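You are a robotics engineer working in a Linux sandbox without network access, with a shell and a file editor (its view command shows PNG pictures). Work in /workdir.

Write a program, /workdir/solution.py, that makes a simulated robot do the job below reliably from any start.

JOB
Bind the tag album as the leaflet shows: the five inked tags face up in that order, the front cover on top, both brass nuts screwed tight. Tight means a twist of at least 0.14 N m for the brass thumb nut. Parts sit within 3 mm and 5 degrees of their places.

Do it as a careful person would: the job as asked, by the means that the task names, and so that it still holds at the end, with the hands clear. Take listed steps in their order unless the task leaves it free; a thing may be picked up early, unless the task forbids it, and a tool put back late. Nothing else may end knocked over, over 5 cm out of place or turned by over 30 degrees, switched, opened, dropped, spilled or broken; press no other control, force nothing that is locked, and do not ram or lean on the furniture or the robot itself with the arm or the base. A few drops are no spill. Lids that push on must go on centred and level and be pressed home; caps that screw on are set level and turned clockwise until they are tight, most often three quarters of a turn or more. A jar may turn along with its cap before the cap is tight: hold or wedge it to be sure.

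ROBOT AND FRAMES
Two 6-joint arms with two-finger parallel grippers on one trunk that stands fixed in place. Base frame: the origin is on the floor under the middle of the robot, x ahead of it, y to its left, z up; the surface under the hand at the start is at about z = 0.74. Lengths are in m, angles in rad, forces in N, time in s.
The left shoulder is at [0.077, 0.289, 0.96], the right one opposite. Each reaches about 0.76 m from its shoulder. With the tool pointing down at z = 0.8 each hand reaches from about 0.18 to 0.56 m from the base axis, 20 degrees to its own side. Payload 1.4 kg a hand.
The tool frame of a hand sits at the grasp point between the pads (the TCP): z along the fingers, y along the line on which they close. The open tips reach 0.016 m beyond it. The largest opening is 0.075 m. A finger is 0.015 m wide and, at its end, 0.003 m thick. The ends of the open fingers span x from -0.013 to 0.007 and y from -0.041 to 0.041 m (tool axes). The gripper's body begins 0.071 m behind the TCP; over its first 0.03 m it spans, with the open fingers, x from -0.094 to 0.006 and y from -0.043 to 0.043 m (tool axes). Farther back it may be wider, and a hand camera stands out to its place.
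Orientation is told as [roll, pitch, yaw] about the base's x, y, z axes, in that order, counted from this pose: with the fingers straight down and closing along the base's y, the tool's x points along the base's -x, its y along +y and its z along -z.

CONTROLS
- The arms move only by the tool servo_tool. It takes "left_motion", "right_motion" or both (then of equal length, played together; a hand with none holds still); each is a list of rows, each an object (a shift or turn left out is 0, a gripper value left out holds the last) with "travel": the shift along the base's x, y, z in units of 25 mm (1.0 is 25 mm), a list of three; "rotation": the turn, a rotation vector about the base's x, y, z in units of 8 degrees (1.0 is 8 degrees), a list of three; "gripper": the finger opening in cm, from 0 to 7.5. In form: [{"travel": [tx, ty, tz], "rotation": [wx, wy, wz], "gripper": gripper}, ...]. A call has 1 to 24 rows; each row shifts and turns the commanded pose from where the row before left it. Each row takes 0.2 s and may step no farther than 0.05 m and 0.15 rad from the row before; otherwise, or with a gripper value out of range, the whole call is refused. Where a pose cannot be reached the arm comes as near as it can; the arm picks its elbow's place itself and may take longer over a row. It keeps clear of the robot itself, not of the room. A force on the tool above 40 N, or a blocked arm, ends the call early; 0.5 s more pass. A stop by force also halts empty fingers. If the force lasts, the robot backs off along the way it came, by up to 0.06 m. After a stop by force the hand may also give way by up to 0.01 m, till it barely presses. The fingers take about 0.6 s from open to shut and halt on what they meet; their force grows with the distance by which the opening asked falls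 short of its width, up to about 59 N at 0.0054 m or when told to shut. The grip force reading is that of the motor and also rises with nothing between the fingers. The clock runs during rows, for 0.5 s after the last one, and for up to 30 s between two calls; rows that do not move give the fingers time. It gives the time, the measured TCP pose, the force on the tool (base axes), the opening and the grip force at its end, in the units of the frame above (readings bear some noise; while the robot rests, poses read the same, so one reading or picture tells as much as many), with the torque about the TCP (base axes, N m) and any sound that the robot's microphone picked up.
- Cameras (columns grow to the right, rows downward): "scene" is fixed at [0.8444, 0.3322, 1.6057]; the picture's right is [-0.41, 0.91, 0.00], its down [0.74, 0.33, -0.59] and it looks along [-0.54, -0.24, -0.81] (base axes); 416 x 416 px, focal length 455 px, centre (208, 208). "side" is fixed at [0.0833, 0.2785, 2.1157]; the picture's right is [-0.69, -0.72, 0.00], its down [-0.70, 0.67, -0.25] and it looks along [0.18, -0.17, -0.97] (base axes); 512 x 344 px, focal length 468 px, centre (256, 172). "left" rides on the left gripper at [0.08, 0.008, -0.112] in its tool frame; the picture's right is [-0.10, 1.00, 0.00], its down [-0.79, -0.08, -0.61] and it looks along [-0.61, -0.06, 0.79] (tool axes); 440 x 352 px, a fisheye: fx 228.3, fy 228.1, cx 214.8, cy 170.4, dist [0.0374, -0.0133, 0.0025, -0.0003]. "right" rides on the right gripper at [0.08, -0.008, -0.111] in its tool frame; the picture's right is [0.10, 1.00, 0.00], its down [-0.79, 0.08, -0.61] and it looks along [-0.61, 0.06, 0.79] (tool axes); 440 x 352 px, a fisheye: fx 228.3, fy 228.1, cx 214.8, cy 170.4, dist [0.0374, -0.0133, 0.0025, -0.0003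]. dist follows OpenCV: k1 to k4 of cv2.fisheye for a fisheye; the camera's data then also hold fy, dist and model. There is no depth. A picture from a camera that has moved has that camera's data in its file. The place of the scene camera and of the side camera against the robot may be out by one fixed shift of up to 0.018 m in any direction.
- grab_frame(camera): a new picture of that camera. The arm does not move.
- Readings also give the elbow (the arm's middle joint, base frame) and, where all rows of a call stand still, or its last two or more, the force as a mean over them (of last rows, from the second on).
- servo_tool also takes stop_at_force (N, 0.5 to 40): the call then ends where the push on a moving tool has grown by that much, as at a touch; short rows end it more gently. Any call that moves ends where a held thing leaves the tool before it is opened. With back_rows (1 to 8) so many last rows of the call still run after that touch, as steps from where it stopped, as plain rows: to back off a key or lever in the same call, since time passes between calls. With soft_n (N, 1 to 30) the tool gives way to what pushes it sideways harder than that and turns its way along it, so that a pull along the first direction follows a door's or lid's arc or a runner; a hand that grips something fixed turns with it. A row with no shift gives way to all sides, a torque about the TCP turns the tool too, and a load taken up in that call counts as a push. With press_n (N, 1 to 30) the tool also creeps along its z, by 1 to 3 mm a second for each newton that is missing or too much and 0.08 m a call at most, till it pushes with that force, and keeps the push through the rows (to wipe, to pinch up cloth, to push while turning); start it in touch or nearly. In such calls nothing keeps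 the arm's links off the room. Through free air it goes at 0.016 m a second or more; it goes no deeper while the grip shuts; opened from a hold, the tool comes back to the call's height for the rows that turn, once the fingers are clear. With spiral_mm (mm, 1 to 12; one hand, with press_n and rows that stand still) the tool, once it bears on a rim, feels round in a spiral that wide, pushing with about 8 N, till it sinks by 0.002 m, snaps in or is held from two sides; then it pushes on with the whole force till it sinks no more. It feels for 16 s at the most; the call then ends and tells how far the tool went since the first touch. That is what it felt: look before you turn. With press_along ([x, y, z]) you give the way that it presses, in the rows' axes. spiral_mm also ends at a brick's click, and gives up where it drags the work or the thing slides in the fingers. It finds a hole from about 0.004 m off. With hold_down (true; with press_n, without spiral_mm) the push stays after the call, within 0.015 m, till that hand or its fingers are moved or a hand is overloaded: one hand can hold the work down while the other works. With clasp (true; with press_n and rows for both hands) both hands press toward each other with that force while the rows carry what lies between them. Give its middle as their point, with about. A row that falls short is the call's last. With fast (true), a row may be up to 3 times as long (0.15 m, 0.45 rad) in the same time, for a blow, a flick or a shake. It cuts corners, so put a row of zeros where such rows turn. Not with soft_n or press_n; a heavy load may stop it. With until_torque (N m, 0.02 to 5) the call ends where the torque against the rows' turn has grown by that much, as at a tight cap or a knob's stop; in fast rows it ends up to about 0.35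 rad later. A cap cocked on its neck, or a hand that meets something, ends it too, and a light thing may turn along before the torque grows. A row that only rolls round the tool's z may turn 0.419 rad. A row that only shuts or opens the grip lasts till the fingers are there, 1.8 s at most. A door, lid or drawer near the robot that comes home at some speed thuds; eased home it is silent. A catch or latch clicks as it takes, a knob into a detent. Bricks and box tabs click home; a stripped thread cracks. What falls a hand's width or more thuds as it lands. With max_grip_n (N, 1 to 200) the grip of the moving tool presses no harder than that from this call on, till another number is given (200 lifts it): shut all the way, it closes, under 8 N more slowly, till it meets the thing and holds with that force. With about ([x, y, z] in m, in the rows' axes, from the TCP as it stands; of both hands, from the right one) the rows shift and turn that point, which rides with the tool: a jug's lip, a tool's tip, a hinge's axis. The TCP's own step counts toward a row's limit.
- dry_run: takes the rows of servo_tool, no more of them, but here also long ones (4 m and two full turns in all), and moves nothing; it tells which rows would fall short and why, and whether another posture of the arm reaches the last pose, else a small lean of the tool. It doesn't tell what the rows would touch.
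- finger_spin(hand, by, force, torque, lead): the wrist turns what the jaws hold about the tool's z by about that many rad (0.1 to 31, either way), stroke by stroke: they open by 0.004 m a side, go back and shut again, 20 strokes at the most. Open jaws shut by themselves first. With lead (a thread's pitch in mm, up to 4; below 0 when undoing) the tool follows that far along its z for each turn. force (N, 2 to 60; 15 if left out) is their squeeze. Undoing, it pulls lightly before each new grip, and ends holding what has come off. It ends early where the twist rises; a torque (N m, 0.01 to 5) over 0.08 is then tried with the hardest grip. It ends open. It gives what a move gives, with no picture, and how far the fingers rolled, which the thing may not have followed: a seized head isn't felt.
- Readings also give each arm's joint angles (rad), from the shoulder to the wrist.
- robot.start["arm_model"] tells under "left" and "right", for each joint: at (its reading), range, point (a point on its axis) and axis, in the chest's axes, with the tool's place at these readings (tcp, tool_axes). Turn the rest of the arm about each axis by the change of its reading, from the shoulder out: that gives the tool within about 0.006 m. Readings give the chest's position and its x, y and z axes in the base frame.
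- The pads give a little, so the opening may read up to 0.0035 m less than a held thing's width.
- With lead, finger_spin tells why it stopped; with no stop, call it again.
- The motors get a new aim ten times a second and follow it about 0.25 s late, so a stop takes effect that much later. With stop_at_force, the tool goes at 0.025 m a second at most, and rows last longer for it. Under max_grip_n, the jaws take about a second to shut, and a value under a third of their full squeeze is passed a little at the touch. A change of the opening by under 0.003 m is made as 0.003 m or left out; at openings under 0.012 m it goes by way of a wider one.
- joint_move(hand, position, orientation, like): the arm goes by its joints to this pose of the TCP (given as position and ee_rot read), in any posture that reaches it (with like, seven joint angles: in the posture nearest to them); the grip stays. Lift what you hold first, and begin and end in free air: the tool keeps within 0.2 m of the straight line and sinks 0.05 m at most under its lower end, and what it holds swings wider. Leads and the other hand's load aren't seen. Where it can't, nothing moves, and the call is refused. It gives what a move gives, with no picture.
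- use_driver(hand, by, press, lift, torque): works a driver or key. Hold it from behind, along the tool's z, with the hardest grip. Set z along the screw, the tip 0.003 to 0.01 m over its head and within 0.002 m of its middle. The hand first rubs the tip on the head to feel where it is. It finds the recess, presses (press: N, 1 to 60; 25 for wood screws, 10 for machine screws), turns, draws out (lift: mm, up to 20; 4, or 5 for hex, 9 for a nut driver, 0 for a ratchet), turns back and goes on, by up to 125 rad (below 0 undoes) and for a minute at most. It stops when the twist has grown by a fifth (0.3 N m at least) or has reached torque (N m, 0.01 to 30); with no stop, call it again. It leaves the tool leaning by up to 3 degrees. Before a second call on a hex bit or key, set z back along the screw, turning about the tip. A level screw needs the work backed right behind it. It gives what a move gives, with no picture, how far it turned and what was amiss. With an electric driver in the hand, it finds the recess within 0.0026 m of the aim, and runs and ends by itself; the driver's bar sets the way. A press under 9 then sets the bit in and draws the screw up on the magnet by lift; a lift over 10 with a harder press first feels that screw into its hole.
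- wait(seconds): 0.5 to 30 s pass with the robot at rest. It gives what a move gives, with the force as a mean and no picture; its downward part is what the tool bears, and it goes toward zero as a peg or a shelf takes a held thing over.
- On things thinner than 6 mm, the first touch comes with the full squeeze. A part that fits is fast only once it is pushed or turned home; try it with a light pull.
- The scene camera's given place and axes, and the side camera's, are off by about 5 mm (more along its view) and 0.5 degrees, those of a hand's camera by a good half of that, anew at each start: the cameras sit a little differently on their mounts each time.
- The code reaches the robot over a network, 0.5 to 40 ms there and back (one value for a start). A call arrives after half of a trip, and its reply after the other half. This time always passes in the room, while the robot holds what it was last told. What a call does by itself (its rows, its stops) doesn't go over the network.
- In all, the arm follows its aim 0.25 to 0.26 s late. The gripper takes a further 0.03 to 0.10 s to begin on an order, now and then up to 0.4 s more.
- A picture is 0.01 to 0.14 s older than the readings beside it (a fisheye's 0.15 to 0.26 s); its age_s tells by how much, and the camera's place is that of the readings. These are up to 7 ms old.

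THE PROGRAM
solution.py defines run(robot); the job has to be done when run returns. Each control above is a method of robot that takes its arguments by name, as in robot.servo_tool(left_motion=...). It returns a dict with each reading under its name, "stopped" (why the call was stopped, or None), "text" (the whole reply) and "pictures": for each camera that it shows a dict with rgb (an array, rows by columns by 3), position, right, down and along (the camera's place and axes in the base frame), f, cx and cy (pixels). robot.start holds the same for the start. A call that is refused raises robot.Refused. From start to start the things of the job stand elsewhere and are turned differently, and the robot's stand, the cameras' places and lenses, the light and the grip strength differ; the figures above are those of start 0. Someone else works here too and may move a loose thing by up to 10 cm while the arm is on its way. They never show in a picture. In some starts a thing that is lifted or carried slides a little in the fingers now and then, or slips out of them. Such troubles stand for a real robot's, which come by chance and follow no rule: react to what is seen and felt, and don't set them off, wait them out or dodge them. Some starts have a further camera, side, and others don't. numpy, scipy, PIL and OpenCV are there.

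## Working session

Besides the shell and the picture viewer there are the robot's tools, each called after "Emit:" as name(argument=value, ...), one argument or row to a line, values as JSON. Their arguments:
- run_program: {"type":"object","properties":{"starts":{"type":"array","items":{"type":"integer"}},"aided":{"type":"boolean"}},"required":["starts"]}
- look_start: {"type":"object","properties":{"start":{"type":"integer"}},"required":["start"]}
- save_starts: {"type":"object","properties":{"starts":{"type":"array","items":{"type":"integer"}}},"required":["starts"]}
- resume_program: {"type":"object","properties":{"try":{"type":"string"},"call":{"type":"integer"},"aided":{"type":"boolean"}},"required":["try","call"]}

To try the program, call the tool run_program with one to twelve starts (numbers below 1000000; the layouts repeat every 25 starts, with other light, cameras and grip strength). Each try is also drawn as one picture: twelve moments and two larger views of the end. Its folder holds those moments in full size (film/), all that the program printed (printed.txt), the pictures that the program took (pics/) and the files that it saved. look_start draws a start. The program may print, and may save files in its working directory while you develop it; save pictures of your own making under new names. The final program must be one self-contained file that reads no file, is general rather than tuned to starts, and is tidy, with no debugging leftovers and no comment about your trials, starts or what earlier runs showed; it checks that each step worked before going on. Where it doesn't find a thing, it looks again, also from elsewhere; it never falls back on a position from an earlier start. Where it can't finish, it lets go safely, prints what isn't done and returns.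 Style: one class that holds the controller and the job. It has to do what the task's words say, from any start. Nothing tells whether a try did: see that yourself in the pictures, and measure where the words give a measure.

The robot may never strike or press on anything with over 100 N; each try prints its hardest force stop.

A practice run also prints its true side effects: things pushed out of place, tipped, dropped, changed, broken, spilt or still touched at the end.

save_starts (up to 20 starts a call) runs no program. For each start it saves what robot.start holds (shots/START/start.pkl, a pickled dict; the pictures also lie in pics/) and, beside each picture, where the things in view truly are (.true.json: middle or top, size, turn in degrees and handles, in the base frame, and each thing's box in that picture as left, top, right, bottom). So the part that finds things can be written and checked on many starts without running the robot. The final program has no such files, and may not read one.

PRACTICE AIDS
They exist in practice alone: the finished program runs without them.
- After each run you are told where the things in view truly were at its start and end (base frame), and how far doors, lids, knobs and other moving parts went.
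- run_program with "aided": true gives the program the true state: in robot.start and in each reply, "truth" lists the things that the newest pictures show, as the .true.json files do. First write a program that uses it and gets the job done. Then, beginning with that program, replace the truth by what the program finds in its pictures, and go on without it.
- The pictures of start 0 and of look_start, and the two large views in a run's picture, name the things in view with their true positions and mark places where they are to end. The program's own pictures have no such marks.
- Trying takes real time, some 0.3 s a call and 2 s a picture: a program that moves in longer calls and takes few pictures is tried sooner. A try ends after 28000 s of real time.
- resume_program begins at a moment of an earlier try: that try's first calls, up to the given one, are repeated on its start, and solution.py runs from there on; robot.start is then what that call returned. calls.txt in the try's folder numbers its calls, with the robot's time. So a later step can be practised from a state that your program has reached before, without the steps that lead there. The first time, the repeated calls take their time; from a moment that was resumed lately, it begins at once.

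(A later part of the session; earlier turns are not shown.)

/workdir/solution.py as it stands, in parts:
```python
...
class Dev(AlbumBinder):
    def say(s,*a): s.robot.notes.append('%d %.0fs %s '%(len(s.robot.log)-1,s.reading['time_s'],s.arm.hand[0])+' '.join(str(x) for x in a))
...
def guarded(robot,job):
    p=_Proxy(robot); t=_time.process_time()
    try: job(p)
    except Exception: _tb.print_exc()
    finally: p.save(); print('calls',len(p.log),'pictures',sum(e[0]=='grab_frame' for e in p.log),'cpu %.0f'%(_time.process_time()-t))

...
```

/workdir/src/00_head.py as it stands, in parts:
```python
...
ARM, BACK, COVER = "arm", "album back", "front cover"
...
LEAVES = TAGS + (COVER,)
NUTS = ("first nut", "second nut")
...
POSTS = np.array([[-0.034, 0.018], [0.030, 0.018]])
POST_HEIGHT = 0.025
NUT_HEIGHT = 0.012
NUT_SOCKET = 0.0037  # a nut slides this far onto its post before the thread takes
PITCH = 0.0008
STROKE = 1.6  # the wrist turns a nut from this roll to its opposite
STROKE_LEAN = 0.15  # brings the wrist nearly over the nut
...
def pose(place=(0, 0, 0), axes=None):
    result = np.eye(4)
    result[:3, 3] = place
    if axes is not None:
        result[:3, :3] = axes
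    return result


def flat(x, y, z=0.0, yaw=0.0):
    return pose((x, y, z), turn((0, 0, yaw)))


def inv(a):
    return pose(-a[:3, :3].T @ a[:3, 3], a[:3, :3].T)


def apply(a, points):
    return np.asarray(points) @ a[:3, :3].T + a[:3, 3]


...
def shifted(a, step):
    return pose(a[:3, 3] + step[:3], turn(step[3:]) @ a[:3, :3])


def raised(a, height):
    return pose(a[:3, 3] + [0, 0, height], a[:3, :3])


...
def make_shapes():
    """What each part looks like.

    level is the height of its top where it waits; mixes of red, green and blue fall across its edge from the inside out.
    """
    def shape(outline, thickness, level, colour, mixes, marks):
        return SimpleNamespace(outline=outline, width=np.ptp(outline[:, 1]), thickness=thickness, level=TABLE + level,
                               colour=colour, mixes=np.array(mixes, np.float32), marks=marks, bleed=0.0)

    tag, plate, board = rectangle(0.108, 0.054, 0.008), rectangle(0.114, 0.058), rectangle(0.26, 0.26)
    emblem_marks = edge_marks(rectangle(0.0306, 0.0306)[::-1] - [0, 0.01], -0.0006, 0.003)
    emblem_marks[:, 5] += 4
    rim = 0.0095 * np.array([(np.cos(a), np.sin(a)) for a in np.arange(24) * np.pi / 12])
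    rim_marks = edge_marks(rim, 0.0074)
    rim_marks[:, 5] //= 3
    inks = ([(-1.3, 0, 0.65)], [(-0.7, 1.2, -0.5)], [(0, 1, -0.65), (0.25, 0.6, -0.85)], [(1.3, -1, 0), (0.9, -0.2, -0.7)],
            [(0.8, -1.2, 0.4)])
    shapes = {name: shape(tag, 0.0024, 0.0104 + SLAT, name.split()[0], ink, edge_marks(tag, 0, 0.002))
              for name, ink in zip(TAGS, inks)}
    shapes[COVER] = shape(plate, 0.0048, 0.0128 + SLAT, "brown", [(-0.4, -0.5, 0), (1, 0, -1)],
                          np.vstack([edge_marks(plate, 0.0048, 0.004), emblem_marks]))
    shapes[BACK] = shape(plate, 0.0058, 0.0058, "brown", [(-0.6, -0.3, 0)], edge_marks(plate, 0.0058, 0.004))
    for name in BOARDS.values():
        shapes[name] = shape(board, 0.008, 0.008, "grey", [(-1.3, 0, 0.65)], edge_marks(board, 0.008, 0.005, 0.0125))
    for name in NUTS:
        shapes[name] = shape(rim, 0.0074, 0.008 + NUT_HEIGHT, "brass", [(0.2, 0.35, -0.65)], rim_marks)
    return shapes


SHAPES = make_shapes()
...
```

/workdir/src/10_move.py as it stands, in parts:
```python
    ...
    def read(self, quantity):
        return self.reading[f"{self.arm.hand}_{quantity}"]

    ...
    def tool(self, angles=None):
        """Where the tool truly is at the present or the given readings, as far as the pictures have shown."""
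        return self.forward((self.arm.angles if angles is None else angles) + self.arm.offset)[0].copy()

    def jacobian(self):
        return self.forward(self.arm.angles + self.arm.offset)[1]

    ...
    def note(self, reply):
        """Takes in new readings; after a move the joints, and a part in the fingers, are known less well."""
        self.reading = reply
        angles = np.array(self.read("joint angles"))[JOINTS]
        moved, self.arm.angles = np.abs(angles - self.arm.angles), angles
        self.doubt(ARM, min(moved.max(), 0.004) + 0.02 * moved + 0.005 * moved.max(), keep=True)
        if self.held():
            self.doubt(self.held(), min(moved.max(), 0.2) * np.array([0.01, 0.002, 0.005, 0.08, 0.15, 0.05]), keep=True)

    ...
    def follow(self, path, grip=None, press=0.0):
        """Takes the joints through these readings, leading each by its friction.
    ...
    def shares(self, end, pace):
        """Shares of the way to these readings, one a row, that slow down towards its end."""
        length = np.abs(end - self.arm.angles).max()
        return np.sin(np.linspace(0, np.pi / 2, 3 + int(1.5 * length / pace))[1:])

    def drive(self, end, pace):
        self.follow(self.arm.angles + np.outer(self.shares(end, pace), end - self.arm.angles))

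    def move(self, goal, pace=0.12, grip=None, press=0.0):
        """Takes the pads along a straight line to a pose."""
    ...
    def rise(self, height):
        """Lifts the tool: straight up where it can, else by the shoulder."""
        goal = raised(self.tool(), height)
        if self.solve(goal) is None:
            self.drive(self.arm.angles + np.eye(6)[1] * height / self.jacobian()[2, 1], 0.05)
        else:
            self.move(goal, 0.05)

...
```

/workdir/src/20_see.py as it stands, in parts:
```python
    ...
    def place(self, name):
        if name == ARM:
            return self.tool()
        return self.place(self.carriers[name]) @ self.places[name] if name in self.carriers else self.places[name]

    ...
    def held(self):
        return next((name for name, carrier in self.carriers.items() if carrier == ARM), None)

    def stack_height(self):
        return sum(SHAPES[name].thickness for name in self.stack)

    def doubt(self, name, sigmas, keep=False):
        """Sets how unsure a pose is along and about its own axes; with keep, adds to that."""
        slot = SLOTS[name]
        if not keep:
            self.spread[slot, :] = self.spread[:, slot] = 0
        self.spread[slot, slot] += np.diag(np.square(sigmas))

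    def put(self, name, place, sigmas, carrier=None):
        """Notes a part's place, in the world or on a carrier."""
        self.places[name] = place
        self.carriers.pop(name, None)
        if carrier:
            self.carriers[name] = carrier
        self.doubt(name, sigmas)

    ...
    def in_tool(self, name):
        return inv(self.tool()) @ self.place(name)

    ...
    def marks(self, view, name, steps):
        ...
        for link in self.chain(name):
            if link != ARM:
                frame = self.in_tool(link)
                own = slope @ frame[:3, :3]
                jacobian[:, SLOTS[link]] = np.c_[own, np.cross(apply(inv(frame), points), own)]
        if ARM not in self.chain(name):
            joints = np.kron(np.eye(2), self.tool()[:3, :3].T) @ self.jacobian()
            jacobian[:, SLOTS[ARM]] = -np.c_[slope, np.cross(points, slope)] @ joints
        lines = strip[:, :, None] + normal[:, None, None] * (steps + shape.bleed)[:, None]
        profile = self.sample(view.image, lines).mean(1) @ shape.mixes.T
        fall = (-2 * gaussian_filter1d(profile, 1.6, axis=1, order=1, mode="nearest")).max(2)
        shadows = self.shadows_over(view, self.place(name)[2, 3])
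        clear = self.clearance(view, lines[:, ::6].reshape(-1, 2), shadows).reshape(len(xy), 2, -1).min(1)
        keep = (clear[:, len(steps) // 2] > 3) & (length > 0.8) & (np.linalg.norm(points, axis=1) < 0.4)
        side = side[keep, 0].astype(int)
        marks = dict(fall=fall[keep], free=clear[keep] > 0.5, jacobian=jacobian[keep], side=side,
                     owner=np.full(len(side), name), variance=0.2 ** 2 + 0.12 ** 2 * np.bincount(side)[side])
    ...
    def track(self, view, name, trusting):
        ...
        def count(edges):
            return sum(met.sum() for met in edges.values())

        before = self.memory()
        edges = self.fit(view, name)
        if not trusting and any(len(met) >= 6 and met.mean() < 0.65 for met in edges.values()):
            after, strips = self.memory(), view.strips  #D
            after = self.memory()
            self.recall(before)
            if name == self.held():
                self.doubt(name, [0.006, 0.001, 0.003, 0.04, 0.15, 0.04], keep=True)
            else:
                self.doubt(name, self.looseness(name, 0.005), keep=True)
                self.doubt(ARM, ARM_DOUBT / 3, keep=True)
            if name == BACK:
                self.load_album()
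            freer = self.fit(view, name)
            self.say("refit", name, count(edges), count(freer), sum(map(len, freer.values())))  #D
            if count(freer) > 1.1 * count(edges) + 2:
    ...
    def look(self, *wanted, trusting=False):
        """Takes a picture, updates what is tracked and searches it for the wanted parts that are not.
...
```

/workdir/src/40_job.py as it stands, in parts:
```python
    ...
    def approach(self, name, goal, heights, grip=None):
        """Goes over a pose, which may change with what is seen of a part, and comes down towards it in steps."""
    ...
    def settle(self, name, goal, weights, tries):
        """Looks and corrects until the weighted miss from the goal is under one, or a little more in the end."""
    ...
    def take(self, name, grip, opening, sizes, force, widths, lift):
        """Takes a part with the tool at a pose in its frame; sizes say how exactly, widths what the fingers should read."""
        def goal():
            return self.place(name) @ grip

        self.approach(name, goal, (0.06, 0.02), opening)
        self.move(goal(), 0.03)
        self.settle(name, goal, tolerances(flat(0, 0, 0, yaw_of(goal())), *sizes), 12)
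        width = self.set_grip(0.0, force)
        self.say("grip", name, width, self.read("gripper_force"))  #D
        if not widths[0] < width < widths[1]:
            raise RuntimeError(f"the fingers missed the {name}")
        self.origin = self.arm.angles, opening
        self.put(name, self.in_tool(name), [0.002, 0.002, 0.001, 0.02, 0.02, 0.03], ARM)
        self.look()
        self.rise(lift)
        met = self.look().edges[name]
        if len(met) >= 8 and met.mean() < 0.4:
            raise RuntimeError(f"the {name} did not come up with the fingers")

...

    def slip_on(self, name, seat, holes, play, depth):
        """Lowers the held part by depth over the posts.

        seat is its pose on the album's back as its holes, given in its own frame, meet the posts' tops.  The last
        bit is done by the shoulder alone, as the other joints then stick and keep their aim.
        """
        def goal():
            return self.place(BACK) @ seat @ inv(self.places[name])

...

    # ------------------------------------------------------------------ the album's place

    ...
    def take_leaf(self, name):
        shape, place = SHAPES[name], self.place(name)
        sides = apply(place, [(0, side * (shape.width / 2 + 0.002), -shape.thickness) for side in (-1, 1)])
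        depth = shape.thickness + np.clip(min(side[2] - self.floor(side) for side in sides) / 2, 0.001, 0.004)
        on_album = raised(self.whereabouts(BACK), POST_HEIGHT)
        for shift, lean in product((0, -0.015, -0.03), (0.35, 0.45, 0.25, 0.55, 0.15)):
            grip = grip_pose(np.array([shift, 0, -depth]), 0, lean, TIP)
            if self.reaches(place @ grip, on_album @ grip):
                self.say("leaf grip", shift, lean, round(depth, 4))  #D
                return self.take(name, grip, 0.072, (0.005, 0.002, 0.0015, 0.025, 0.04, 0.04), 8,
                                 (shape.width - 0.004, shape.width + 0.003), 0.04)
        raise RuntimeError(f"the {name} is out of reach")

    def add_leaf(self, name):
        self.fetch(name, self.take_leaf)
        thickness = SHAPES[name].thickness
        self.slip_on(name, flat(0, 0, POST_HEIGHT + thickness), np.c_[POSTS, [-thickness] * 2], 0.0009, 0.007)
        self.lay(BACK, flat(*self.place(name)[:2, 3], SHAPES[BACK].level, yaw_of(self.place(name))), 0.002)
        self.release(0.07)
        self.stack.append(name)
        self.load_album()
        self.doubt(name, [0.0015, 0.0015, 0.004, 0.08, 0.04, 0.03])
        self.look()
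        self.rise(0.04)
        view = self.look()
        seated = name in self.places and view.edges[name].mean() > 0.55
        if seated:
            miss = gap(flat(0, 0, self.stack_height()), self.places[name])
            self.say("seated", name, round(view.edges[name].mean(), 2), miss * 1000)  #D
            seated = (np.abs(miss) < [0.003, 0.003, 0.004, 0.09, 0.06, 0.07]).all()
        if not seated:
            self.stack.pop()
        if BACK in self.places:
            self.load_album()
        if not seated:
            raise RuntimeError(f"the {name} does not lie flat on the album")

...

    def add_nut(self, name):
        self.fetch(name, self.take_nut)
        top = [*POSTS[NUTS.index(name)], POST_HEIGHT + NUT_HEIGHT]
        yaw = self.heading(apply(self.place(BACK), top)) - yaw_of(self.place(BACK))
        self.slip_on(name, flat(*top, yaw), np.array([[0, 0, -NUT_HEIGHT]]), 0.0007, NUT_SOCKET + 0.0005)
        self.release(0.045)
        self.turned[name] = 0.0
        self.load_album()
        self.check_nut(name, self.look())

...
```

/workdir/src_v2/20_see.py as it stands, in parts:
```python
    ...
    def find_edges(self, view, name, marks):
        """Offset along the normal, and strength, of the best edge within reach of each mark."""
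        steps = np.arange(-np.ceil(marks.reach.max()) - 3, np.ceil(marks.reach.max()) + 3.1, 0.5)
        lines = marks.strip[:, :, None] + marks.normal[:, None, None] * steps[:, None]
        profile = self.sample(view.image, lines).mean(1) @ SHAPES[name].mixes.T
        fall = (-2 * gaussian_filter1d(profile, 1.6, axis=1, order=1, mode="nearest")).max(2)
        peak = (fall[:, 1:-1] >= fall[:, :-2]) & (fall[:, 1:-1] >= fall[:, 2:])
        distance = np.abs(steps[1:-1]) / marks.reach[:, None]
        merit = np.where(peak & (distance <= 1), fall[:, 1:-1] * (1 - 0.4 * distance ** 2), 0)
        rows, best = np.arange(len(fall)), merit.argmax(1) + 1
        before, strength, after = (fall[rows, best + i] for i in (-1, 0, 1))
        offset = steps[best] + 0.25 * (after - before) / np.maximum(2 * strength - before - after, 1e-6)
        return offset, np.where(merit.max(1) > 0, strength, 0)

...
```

```bash
cd /workdir; cp -r src src_v3; python - <<'E'
import re
def sub(f,a,b,n=1):
    s=open(f).read(); assert s.count(a)>=1,(f,a); open(f,'w').write(s.replace(a,b) if n==0 else s.replace(a,b,n))
sub('src/00_head.py',', marks=marks, bleed=0.0)',', marks=marks, slide=np.array(slide))')
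sub('src/00_head.py','def shape(outline, thickness, level, colour, mixes, marks):','def shape(outline, thickness, level, colour, mixes, marks, slide=(0.01, 0.002, 0.005, 0.08, 0.15, 0.05)):')
sub('src/00_head.py','[(0.2, 0.35, -0.65)], rim_marks)','[(0.2, 0.35, -0.65)], rim_marks, (0, 0.001, 0.005, 0, 0, 0))')
sub('src/20_see.py','(steps + shape.bleed)[:, None]','steps[:, None]')
sub('src/20_see.py','self.doubt(name, [0.006, 0.001, 0.003, 0.04, 0.15, 0.04], keep=True)','self.doubt(name, 0.8 * SHAPES[name].slide, keep=True)')
sub('src/10_move.py','min(moved.max(), 0.2) * np.array([0.01, 0.002, 0.005, 0.08, 0.15, 0.05])','min(moved.max(), 0.2) * SHAPES[self.held()].slide')
sub('src/10_move.py','''    def drive(self, end, pace):
        self.follow(self.arm.angles + np.outer(self.shares(end, pace), end - self.arm.angles))''','''    def drive(self, end, pace, press=0.0):
        self.follow(self.arm.angles + np.outer(self.shares(end, pace), end - self.arm.angles), press=press)

    def swing(self, height, pace, press=0.0):
        """Raises or lowers the tool by the shoulder alone; the other joints stick, and so keep their aim."""
        self.drive(self.arm.angles + np.eye(6)[1] * height / self.jacobian()[2, 1], pace, press)''')
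sub('src/10_move.py','self.drive(self.arm.angles + np.eye(6)[1] * height / self.jacobian()[2, 1], 0.05)','self.swing(height, 0.05)')
s=open('src/40_job.py').read()
a=s.index('    def slip_on('); b=s.index('    # ------------------------------------------------------------------ the album\'s place')
s=s[:a]+'''    def aim(self, name, seat, holes):
        """Brings the held part to where a short swing down takes it to the seat, a pose on the album's back."""
        def goal():
            return self.place(BACK) @ seat @ inv(self.places[name])

        shoulder = self.jacobian()[:, 1] / self.jacobian()[2, 1]
        rows = [*np.eye(6)[3:] / [[0.04], [0.04], [0.2]]]
        for hole in apply(self.place(BACK) @ seat, holes):
            motion = np.c_[np.eye(3), np.cross(np.eye(3), hole - goal()[:3, 3]).T]
            slope = motion @ shoulder
            rows += [*(motion[:2] - np.outer(slope[:2] / slope[2], motion[2])) / 0.0008, motion[2] / 0.003]
        self.move(shifted(goal(), shoulder * 0.006), 0.03)
        self.settle(BACK, lambda: shifted(goal(), shoulder * 0.006), np.array(rows), 20)

    def heights(self, name, seat, holes):
        """How far the held part's holes are above where the seat has them."""
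        return (apply(inv(self.place(BACK)) @ self.place(name), holes) - apply(seat, holes))[:, 2]

    def lower(self, name, seat, holes, entry, depth):
        """Lowers the held part below the seat, pushing harder where it sticks; tells whether it went onto the posts.

        It swings down until its holes are deeper than entry, and then goes straight on to depth.
        """
        in_hand, stalls = apply(self.places[name], holes), 0
        for attempt in range(12):
            before = self.heights(name, seat, holes)
            slide = np.linalg.norm(apply(self.places[name], holes) - in_hand, axis=1).max()
            self.say("lower", attempt, ((apply(inv(self.place(BACK)) @ self.place(name), holes) - apply(seat, holes)) * 1000).ravel(), round(slide * 1000, 1), stalls, self.read("wrist_force"))  #D
            entered = before.max() < -entry
            if entered and before.min() < 0.002 - depth or stalls > 3 or slide > 0.004 and not entered:
                break
            if entered:
                self.move(raised(self.tool(), -min(before.min() + depth, 0.01)), 0.015, press=0.2 + 1.5 * stalls)
            else:
                self.swing(-before.max() - 0.005, 0.01, press=0.2 + 1.5 * stalls)
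            self.doubt(name, 0.12 * SHAPES[name].slide, keep=True)
            self.doubt(BACK, [0.001, 0.001, 0, 0, 0, 0.015], keep=True)
            self.look(trusting=True)
            stalls = stalls + 1 if self.heights(name, seat, holes).max() > before.max() - 0.0015 else 0
        return self.heights(name, seat, holes).max() < -entry

    def slip_on(self, name, seat, holes, entry, depth):
        """Puts the held part over the posts; after a miss it aims a little to one side or another.

        seat is its pose on the album's back as its holes, given in its own frame, meet the posts' tops.
        """
        for dx, dy in ((0, 0), (0, 0), (0.001, 0), (-0.001, 0), (0, 0.001), (0, -0.001)):
            self.aim(name, flat(dx, dy) @ seat, holes)
            if self.lower(name, seat, holes, entry, depth):
                return
            self.rise(0.012 - min(self.heights(name, seat, holes).min(), 0))
        raise RuntimeError(f"the {name} does not go onto the posts")

    def bring(self, name, seat):
        """Carries the held part to just above a pose on the album's back."""
        self.doubt(BACK, [0.002, 0.002, 0, 0, 0, 0.02], keep=True)
        self.approach(BACK, lambda: self.place(BACK) @ seat @ inv(self.places[name]), (0.04, 0.016))

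'''+s[b:]
s=s.replace('''        self.slip_on(name, flat(0, 0, POST_HEIGHT + thickness), np.c_[POSTS, [-thickness] * 2], 0.0009, 0.007)
''','''        seat = flat(0, 0, POST_HEIGHT - CHAMFER + thickness)
        self.bring(name, seat)
        self.slip_on(name, seat, np.c_[POSTS, [-thickness] * 2], 0.0035, POST_HEIGHT - self.stack_height() - 0.006)
''')
s=s.replace('0.04), 8,\n','0.04), LEAF_GRIP,\n')
s=s.replace('''        self.slip_on(name, flat(*top, yaw), np.array([[0, 0, -NUT_HEIGHT]]), 0.0007, NUT_SOCKET + 0.0005)
''','''        self.touch_down(name, flat(0, -0.008, self.stack_height() + NUT_HEIGHT, yaw))
        self.bring(name, flat(*top, yaw))
        self.slip_on(name, flat(*top, yaw), np.array([[0, 0, -NUT_HEIGHT]]), 0.002, NUT_SOCKET)
''')
s=s.replace('''    def add_nut(self, name):''','''    def touch_down(self, name, seat):
        """Rests the held nut on the cover, as a picture alone does not tell how far from the camera it is."""
        self.bring(name, seat)
        for height in (0.005, -0.006):
            self.move(raised(self.place(BACK) @ seat @ inv(self.places[name]), height), 0.02, press=1.0 * (height < 0))
            self.look(trusting=True)
        nut = self.place(name)
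        ray = nut[:3, 3] - apply(self.tool(), self.arm.mount[:3, 3])
        excess = nut[2, 3] - (self.place(BACK) @ seat)[2, 3]
        self.say("touch", round(excess * 1000, 1), self.read("wrist_force"))  #D
        self.put(name, inv(self.tool()) @ pose(nut[:3, 3] - ray * excess / ray[2], nut[:3, :3]), np.zeros(6), ARM)
        self.rise(0.03)

    def add_nut(self, name):''')
s=s.replace('''self.put(name, self.in_tool(name), [0.002, 0.002, 0.001, 0.02, 0.02, 0.03], ARM)''','''self.put(name, self.in_tool(name), [0.002, 0.002, 0, 0, 0, 0] + 0.2 * SHAPES[name].slide * (name not in NUTS), ARM)''')
open('src/40_job.py','w').write(s)
sub('src/00_head.py','NUT_HEIGHT = 0.012\n','CHAMFER = 0.0008\nNUT_HEIGHT = 0.012\n')
sub('src/00_head.py','STROKE = 1.6','LEAF_GRIP = 18  # newtons\nSTROKE = 1.6')
E
cat > exp18.py <<'E'

class X(Dev):
    def slip_on(s,name,seat,holes,entry,depth):
        rng=np.random.default_rng(len(s.stack)+int(s.reading['time_s']))
        for k in range(4):
            a=rng.uniform(0,6.28); r=rng.uniform(.001,.0035); y=rng.normal(0,.015)*(name in LEAVES)
            s.aim(name,flat(r*np.cos(a),r*np.sin(a),0,y)@seat,holes)
            s.say('TRIAL',name,np.array([r*np.cos(a),r*np.sin(a),y*.032])*1000)
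            ok=s.lower(name,seat,holes,entry,depth)
            s.say('RESULT',ok)
            s.rise(0.012 - min(s.heights(name, seat, holes).min(), 0))
        s.say('REAL')
        Dev.slip_on(s,name,seat,holes,entry,depth)
    def screw(s,name):
        s.add_nut(name); s.felt[name]=2
    def persist(s,step,*a):
        if len(s.robot.log)>1500: raise KeyError
        return Dev.persist(s,step,*a)
def run(robot):
    guarded(robot,lambda p:X(p).run())
E
python mk.py exp18.py; python -c "import ast;ast.parse(open('solution.py').read())"
```

```text
(no output)
```

Emit:
run_program(
  starts=[5,13,1],
  aided=true,
)

```text
start 5: the program ran to its end; ended at 1357 s after 1031 calls; force stops 0; side effects: none; picture: runs/025_start5/film.png
truly, at the start (base frame, m): album back middle [0.394, -0.055, 0.755], turned -101.0 degrees; blue album tag middle [0.348, 0.189, 0.757], turned -79.0 degrees; green album tag middle [0.483, 0.217, 0.757], turned -79.0 degrees; yellow album tag middle [0.365, 0.105, 0.757], turned -79.0 degrees; orange album tag middle [0.331, 0.274, 0.757], turned -79.0 degrees; pink album tag middle [0.37, -0.242, 0.757], turned -97.0 degrees; album front cover middle [0.36, -0.327, 0.758], turned -97.0 degrees; brass thumb nut middle [0.481, -0.261, 0.754], turned 83.0 degrees; brass thumb nut middle [0.483, -0.315, 0.754], turned 160.0 degrees; album tag board middle [0.408, 0.202, 0.748], turned -79.0 degrees; album cover board middle [0.422, -0.335, 0.748], turned -97.0 degrees; album leaflet middle [0.696, -0.079, 0.873], turned -85.0 degrees
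truly, at the end (base frame, m): album back middle [0.484, -0.353, 0.763], turned -144.0 degrees; blue album tag middle [0.484, -0.353, 0.755], turned -144.0 degrees; green album tag middle [0.484, -0.353, 0.757], turned -144.0 degrees; yellow album tag middle [0.484, -0.352, 0.76], turned -144.0 degrees; orange album tag middle [0.484, -0.352, 0.762], turned -144.0 degrees; pink album tag middle [0.484, -0.353, 0.764], turned -144.0 degrees; album front cover middle [0.484, -0.353, 0.768], turned -144.0 degrees; brass thumb nut middle [0.481, -0.261, 0.754], turned 83.0 degrees; brass thumb nut middle [0.479, -0.315, 0.782], turned 160.0 degrees; album tag board middle [0.408, 0.202, 0.748], turned -79.0 degrees; album cover board middle [0.422, -0.335, 0.748], turned -97.0 degrees
Mishap: the hand does not come to rest at the album back.
Mishap: the album back is not where it was.
Mishap: the album back is no longer where it was.
Mishap: the album back is no longer where it was.
Mishap: the album back is no longer where it was.
Mishap: the album back is nowhere to be seen.
Mishap: the album back is nowhere to be seen.
Mishap: the album back is nowhere to be seen.
Mishap: the album back is nowhere to be seen.
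Mishap: the album back is nowhere to be seen.
Giving up: a step failed again and again.
Not done: first nut, second nut.
calls 1032 pictures 483 cpu 191

start 13: the program ran to its end; ended at 1313 s after 1015 calls; force stops 0; side effects: none; picture: runs/025_start13/film.png
truly, at the start (base frame, m): album back middle [0.465, -0.056, 0.755], turned 58.0 degrees; blue album tag middle [0.401, 0.201, 0.757], turned -107.0 degrees; green album tag middle [0.533, 0.161, 0.757], turned -107.0 degrees; yellow album tag middle [0.376, 0.118, 0.757], turned -107.0 degrees; orange album tag middle [0.426, 0.283, 0.757], turned -107.0 degrees; pink album tag middle [0.439, -0.218, 0.757], turned -100.0 degrees; album front cover middle [0.423, -0.303, 0.758], turned -100.0 degrees; brass thumb nut middle [0.562, -0.264, 0.754], turned 156.0 degrees; brass thumb nut middle [0.535, -0.313, 0.754], turned 80.0 degrees; album cover board middle [0.484, -0.314, 0.748], turned -100.0 degrees; album tag board middle [0.46, 0.183, 0.748], turned -107.0 degrees
truly, at the end (base frame, m): album back middle [0.331, -0.04, 0.755], turned -87.0 degrees; blue album tag middle [0.331, -0.04, 0.747], turned -87.0 degrees; green album tag middle [0.331, -0.04, 0.749], turned -87.0 degrees; yellow album tag middle [0.331, -0.04, 0.752], turned -87.0 degrees; orange album tag middle [0.331, -0.04, 0.754], turned -87.0 degrees; pink album tag middle [0.331, -0.04, 0.756], turned -87.0 degrees; album front cover middle [0.33, -0.041, 0.76], turned -87.0 degrees; brass thumb nut middle [0.562, -0.264, 0.754], turned 156.0 degrees; brass thumb nut middle [0.535, -0.313, 0.754], turned 80.0 degrees; album cover board middle [0.484, -0.314, 0.748], turned -100.0 degrees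; album tag board middle [0.46, 0.183, 0.748], turned -107.0 degrees
Mishap: the album back is not where it was.
Mishap: the album back is no longer where it was.
Mishap: the album back is no longer where it was.
Mishap: the album back is no longer where it was.
Mishap: the album back is no longer where it was.
Mishap: the fingers missed the album back.
Mishap: the album back is no longer where it was.
Mishap: the album back is no longer where it was.
Mishap: the album back is no longer where it was.
Mishap: the album back is no longer where it was.
Mishap: the fingers missed the album back.
Giving up: a step failed again and again.
Not done: first nut, second nut.
calls 1016 pictures 472 cpu 128

start 1: the program ran to its end; ended at 1487 s after 1168 calls; force stops 0; side effects: none; picture: runs/025_start1/film.png
truly, at the start (base frame, m): album back middle [0.489, 0.073, 0.755], turned -8.0 degrees; blue album tag middle [0.488, 0.315, 0.757], turned -90.0 degrees; green album tag middle [0.626, 0.315, 0.757], turned -90.0 degrees; yellow album tag middle [0.488, 0.229, 0.757], turned -90.0 degrees; orange album tag middle [0.488, 0.401, 0.757], turned -90.0 degrees; pink album tag middle [0.491, -0.118, 0.757], turned -79.0 degrees; album front cover middle [0.508, -0.202, 0.758], turned -79.0 degrees; brass thumb nut middle [0.602, -0.102, 0.754], turned 101.0 degrees; brass thumb nut middle [0.616, -0.171, 0.754], turned 101.0 degrees; album tag board middle [0.55, 0.315, 0.748], turned -90.0 degrees; album cover board middle [0.569, -0.19, 0.748], turned -79.0 degrees
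truly, at the end (base frame, m): album back middle [0.634, -0.134, 0.77], turned -127.0 degrees; blue album tag middle [0.635, -0.132, 0.762], turned -127.0 degrees; green album tag middle [0.634, -0.133, 0.764], turned -127.0 degrees; yellow album tag middle [0.634, -0.133, 0.766], turned -127.0 degrees; orange album tag middle [0.634, -0.133, 0.769], turned -127.0 degrees; pink album tag middle [0.633, -0.134, 0.771], turned -127.0 degrees; album front cover middle [0.633, -0.135, 0.775], turned -126.0 degrees; brass thumb nut middle [0.614, -0.103, 0.792], turned 98.0 degrees; brass thumb nut middle [0.646, -0.108, 0.755], turned 127.0 degrees; album tag board middle [0.55, 0.315, 0.748], turned -90.0 degrees
Mishap: the first nut is not where it was.
Mishap: the first nut does not go onto the posts.
Mishap: the hand does not come to rest at the album back.
Mishap: the album back is not where it was.
Mishap: the album back is no longer where it was.
Mishap: the album back is nowhere to be seen.
Mishap: the album back is nowhere to be seen.
Mishap: the album back is nowhere to be seen.
Mishap: the album back is nowhere to be seen.
Mishap: the album back is nowhere to be seen.
Giving up: a step failed again and again.
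Not done: first nut, second nut.
calls 1169 pictures 544 cpu 196
```

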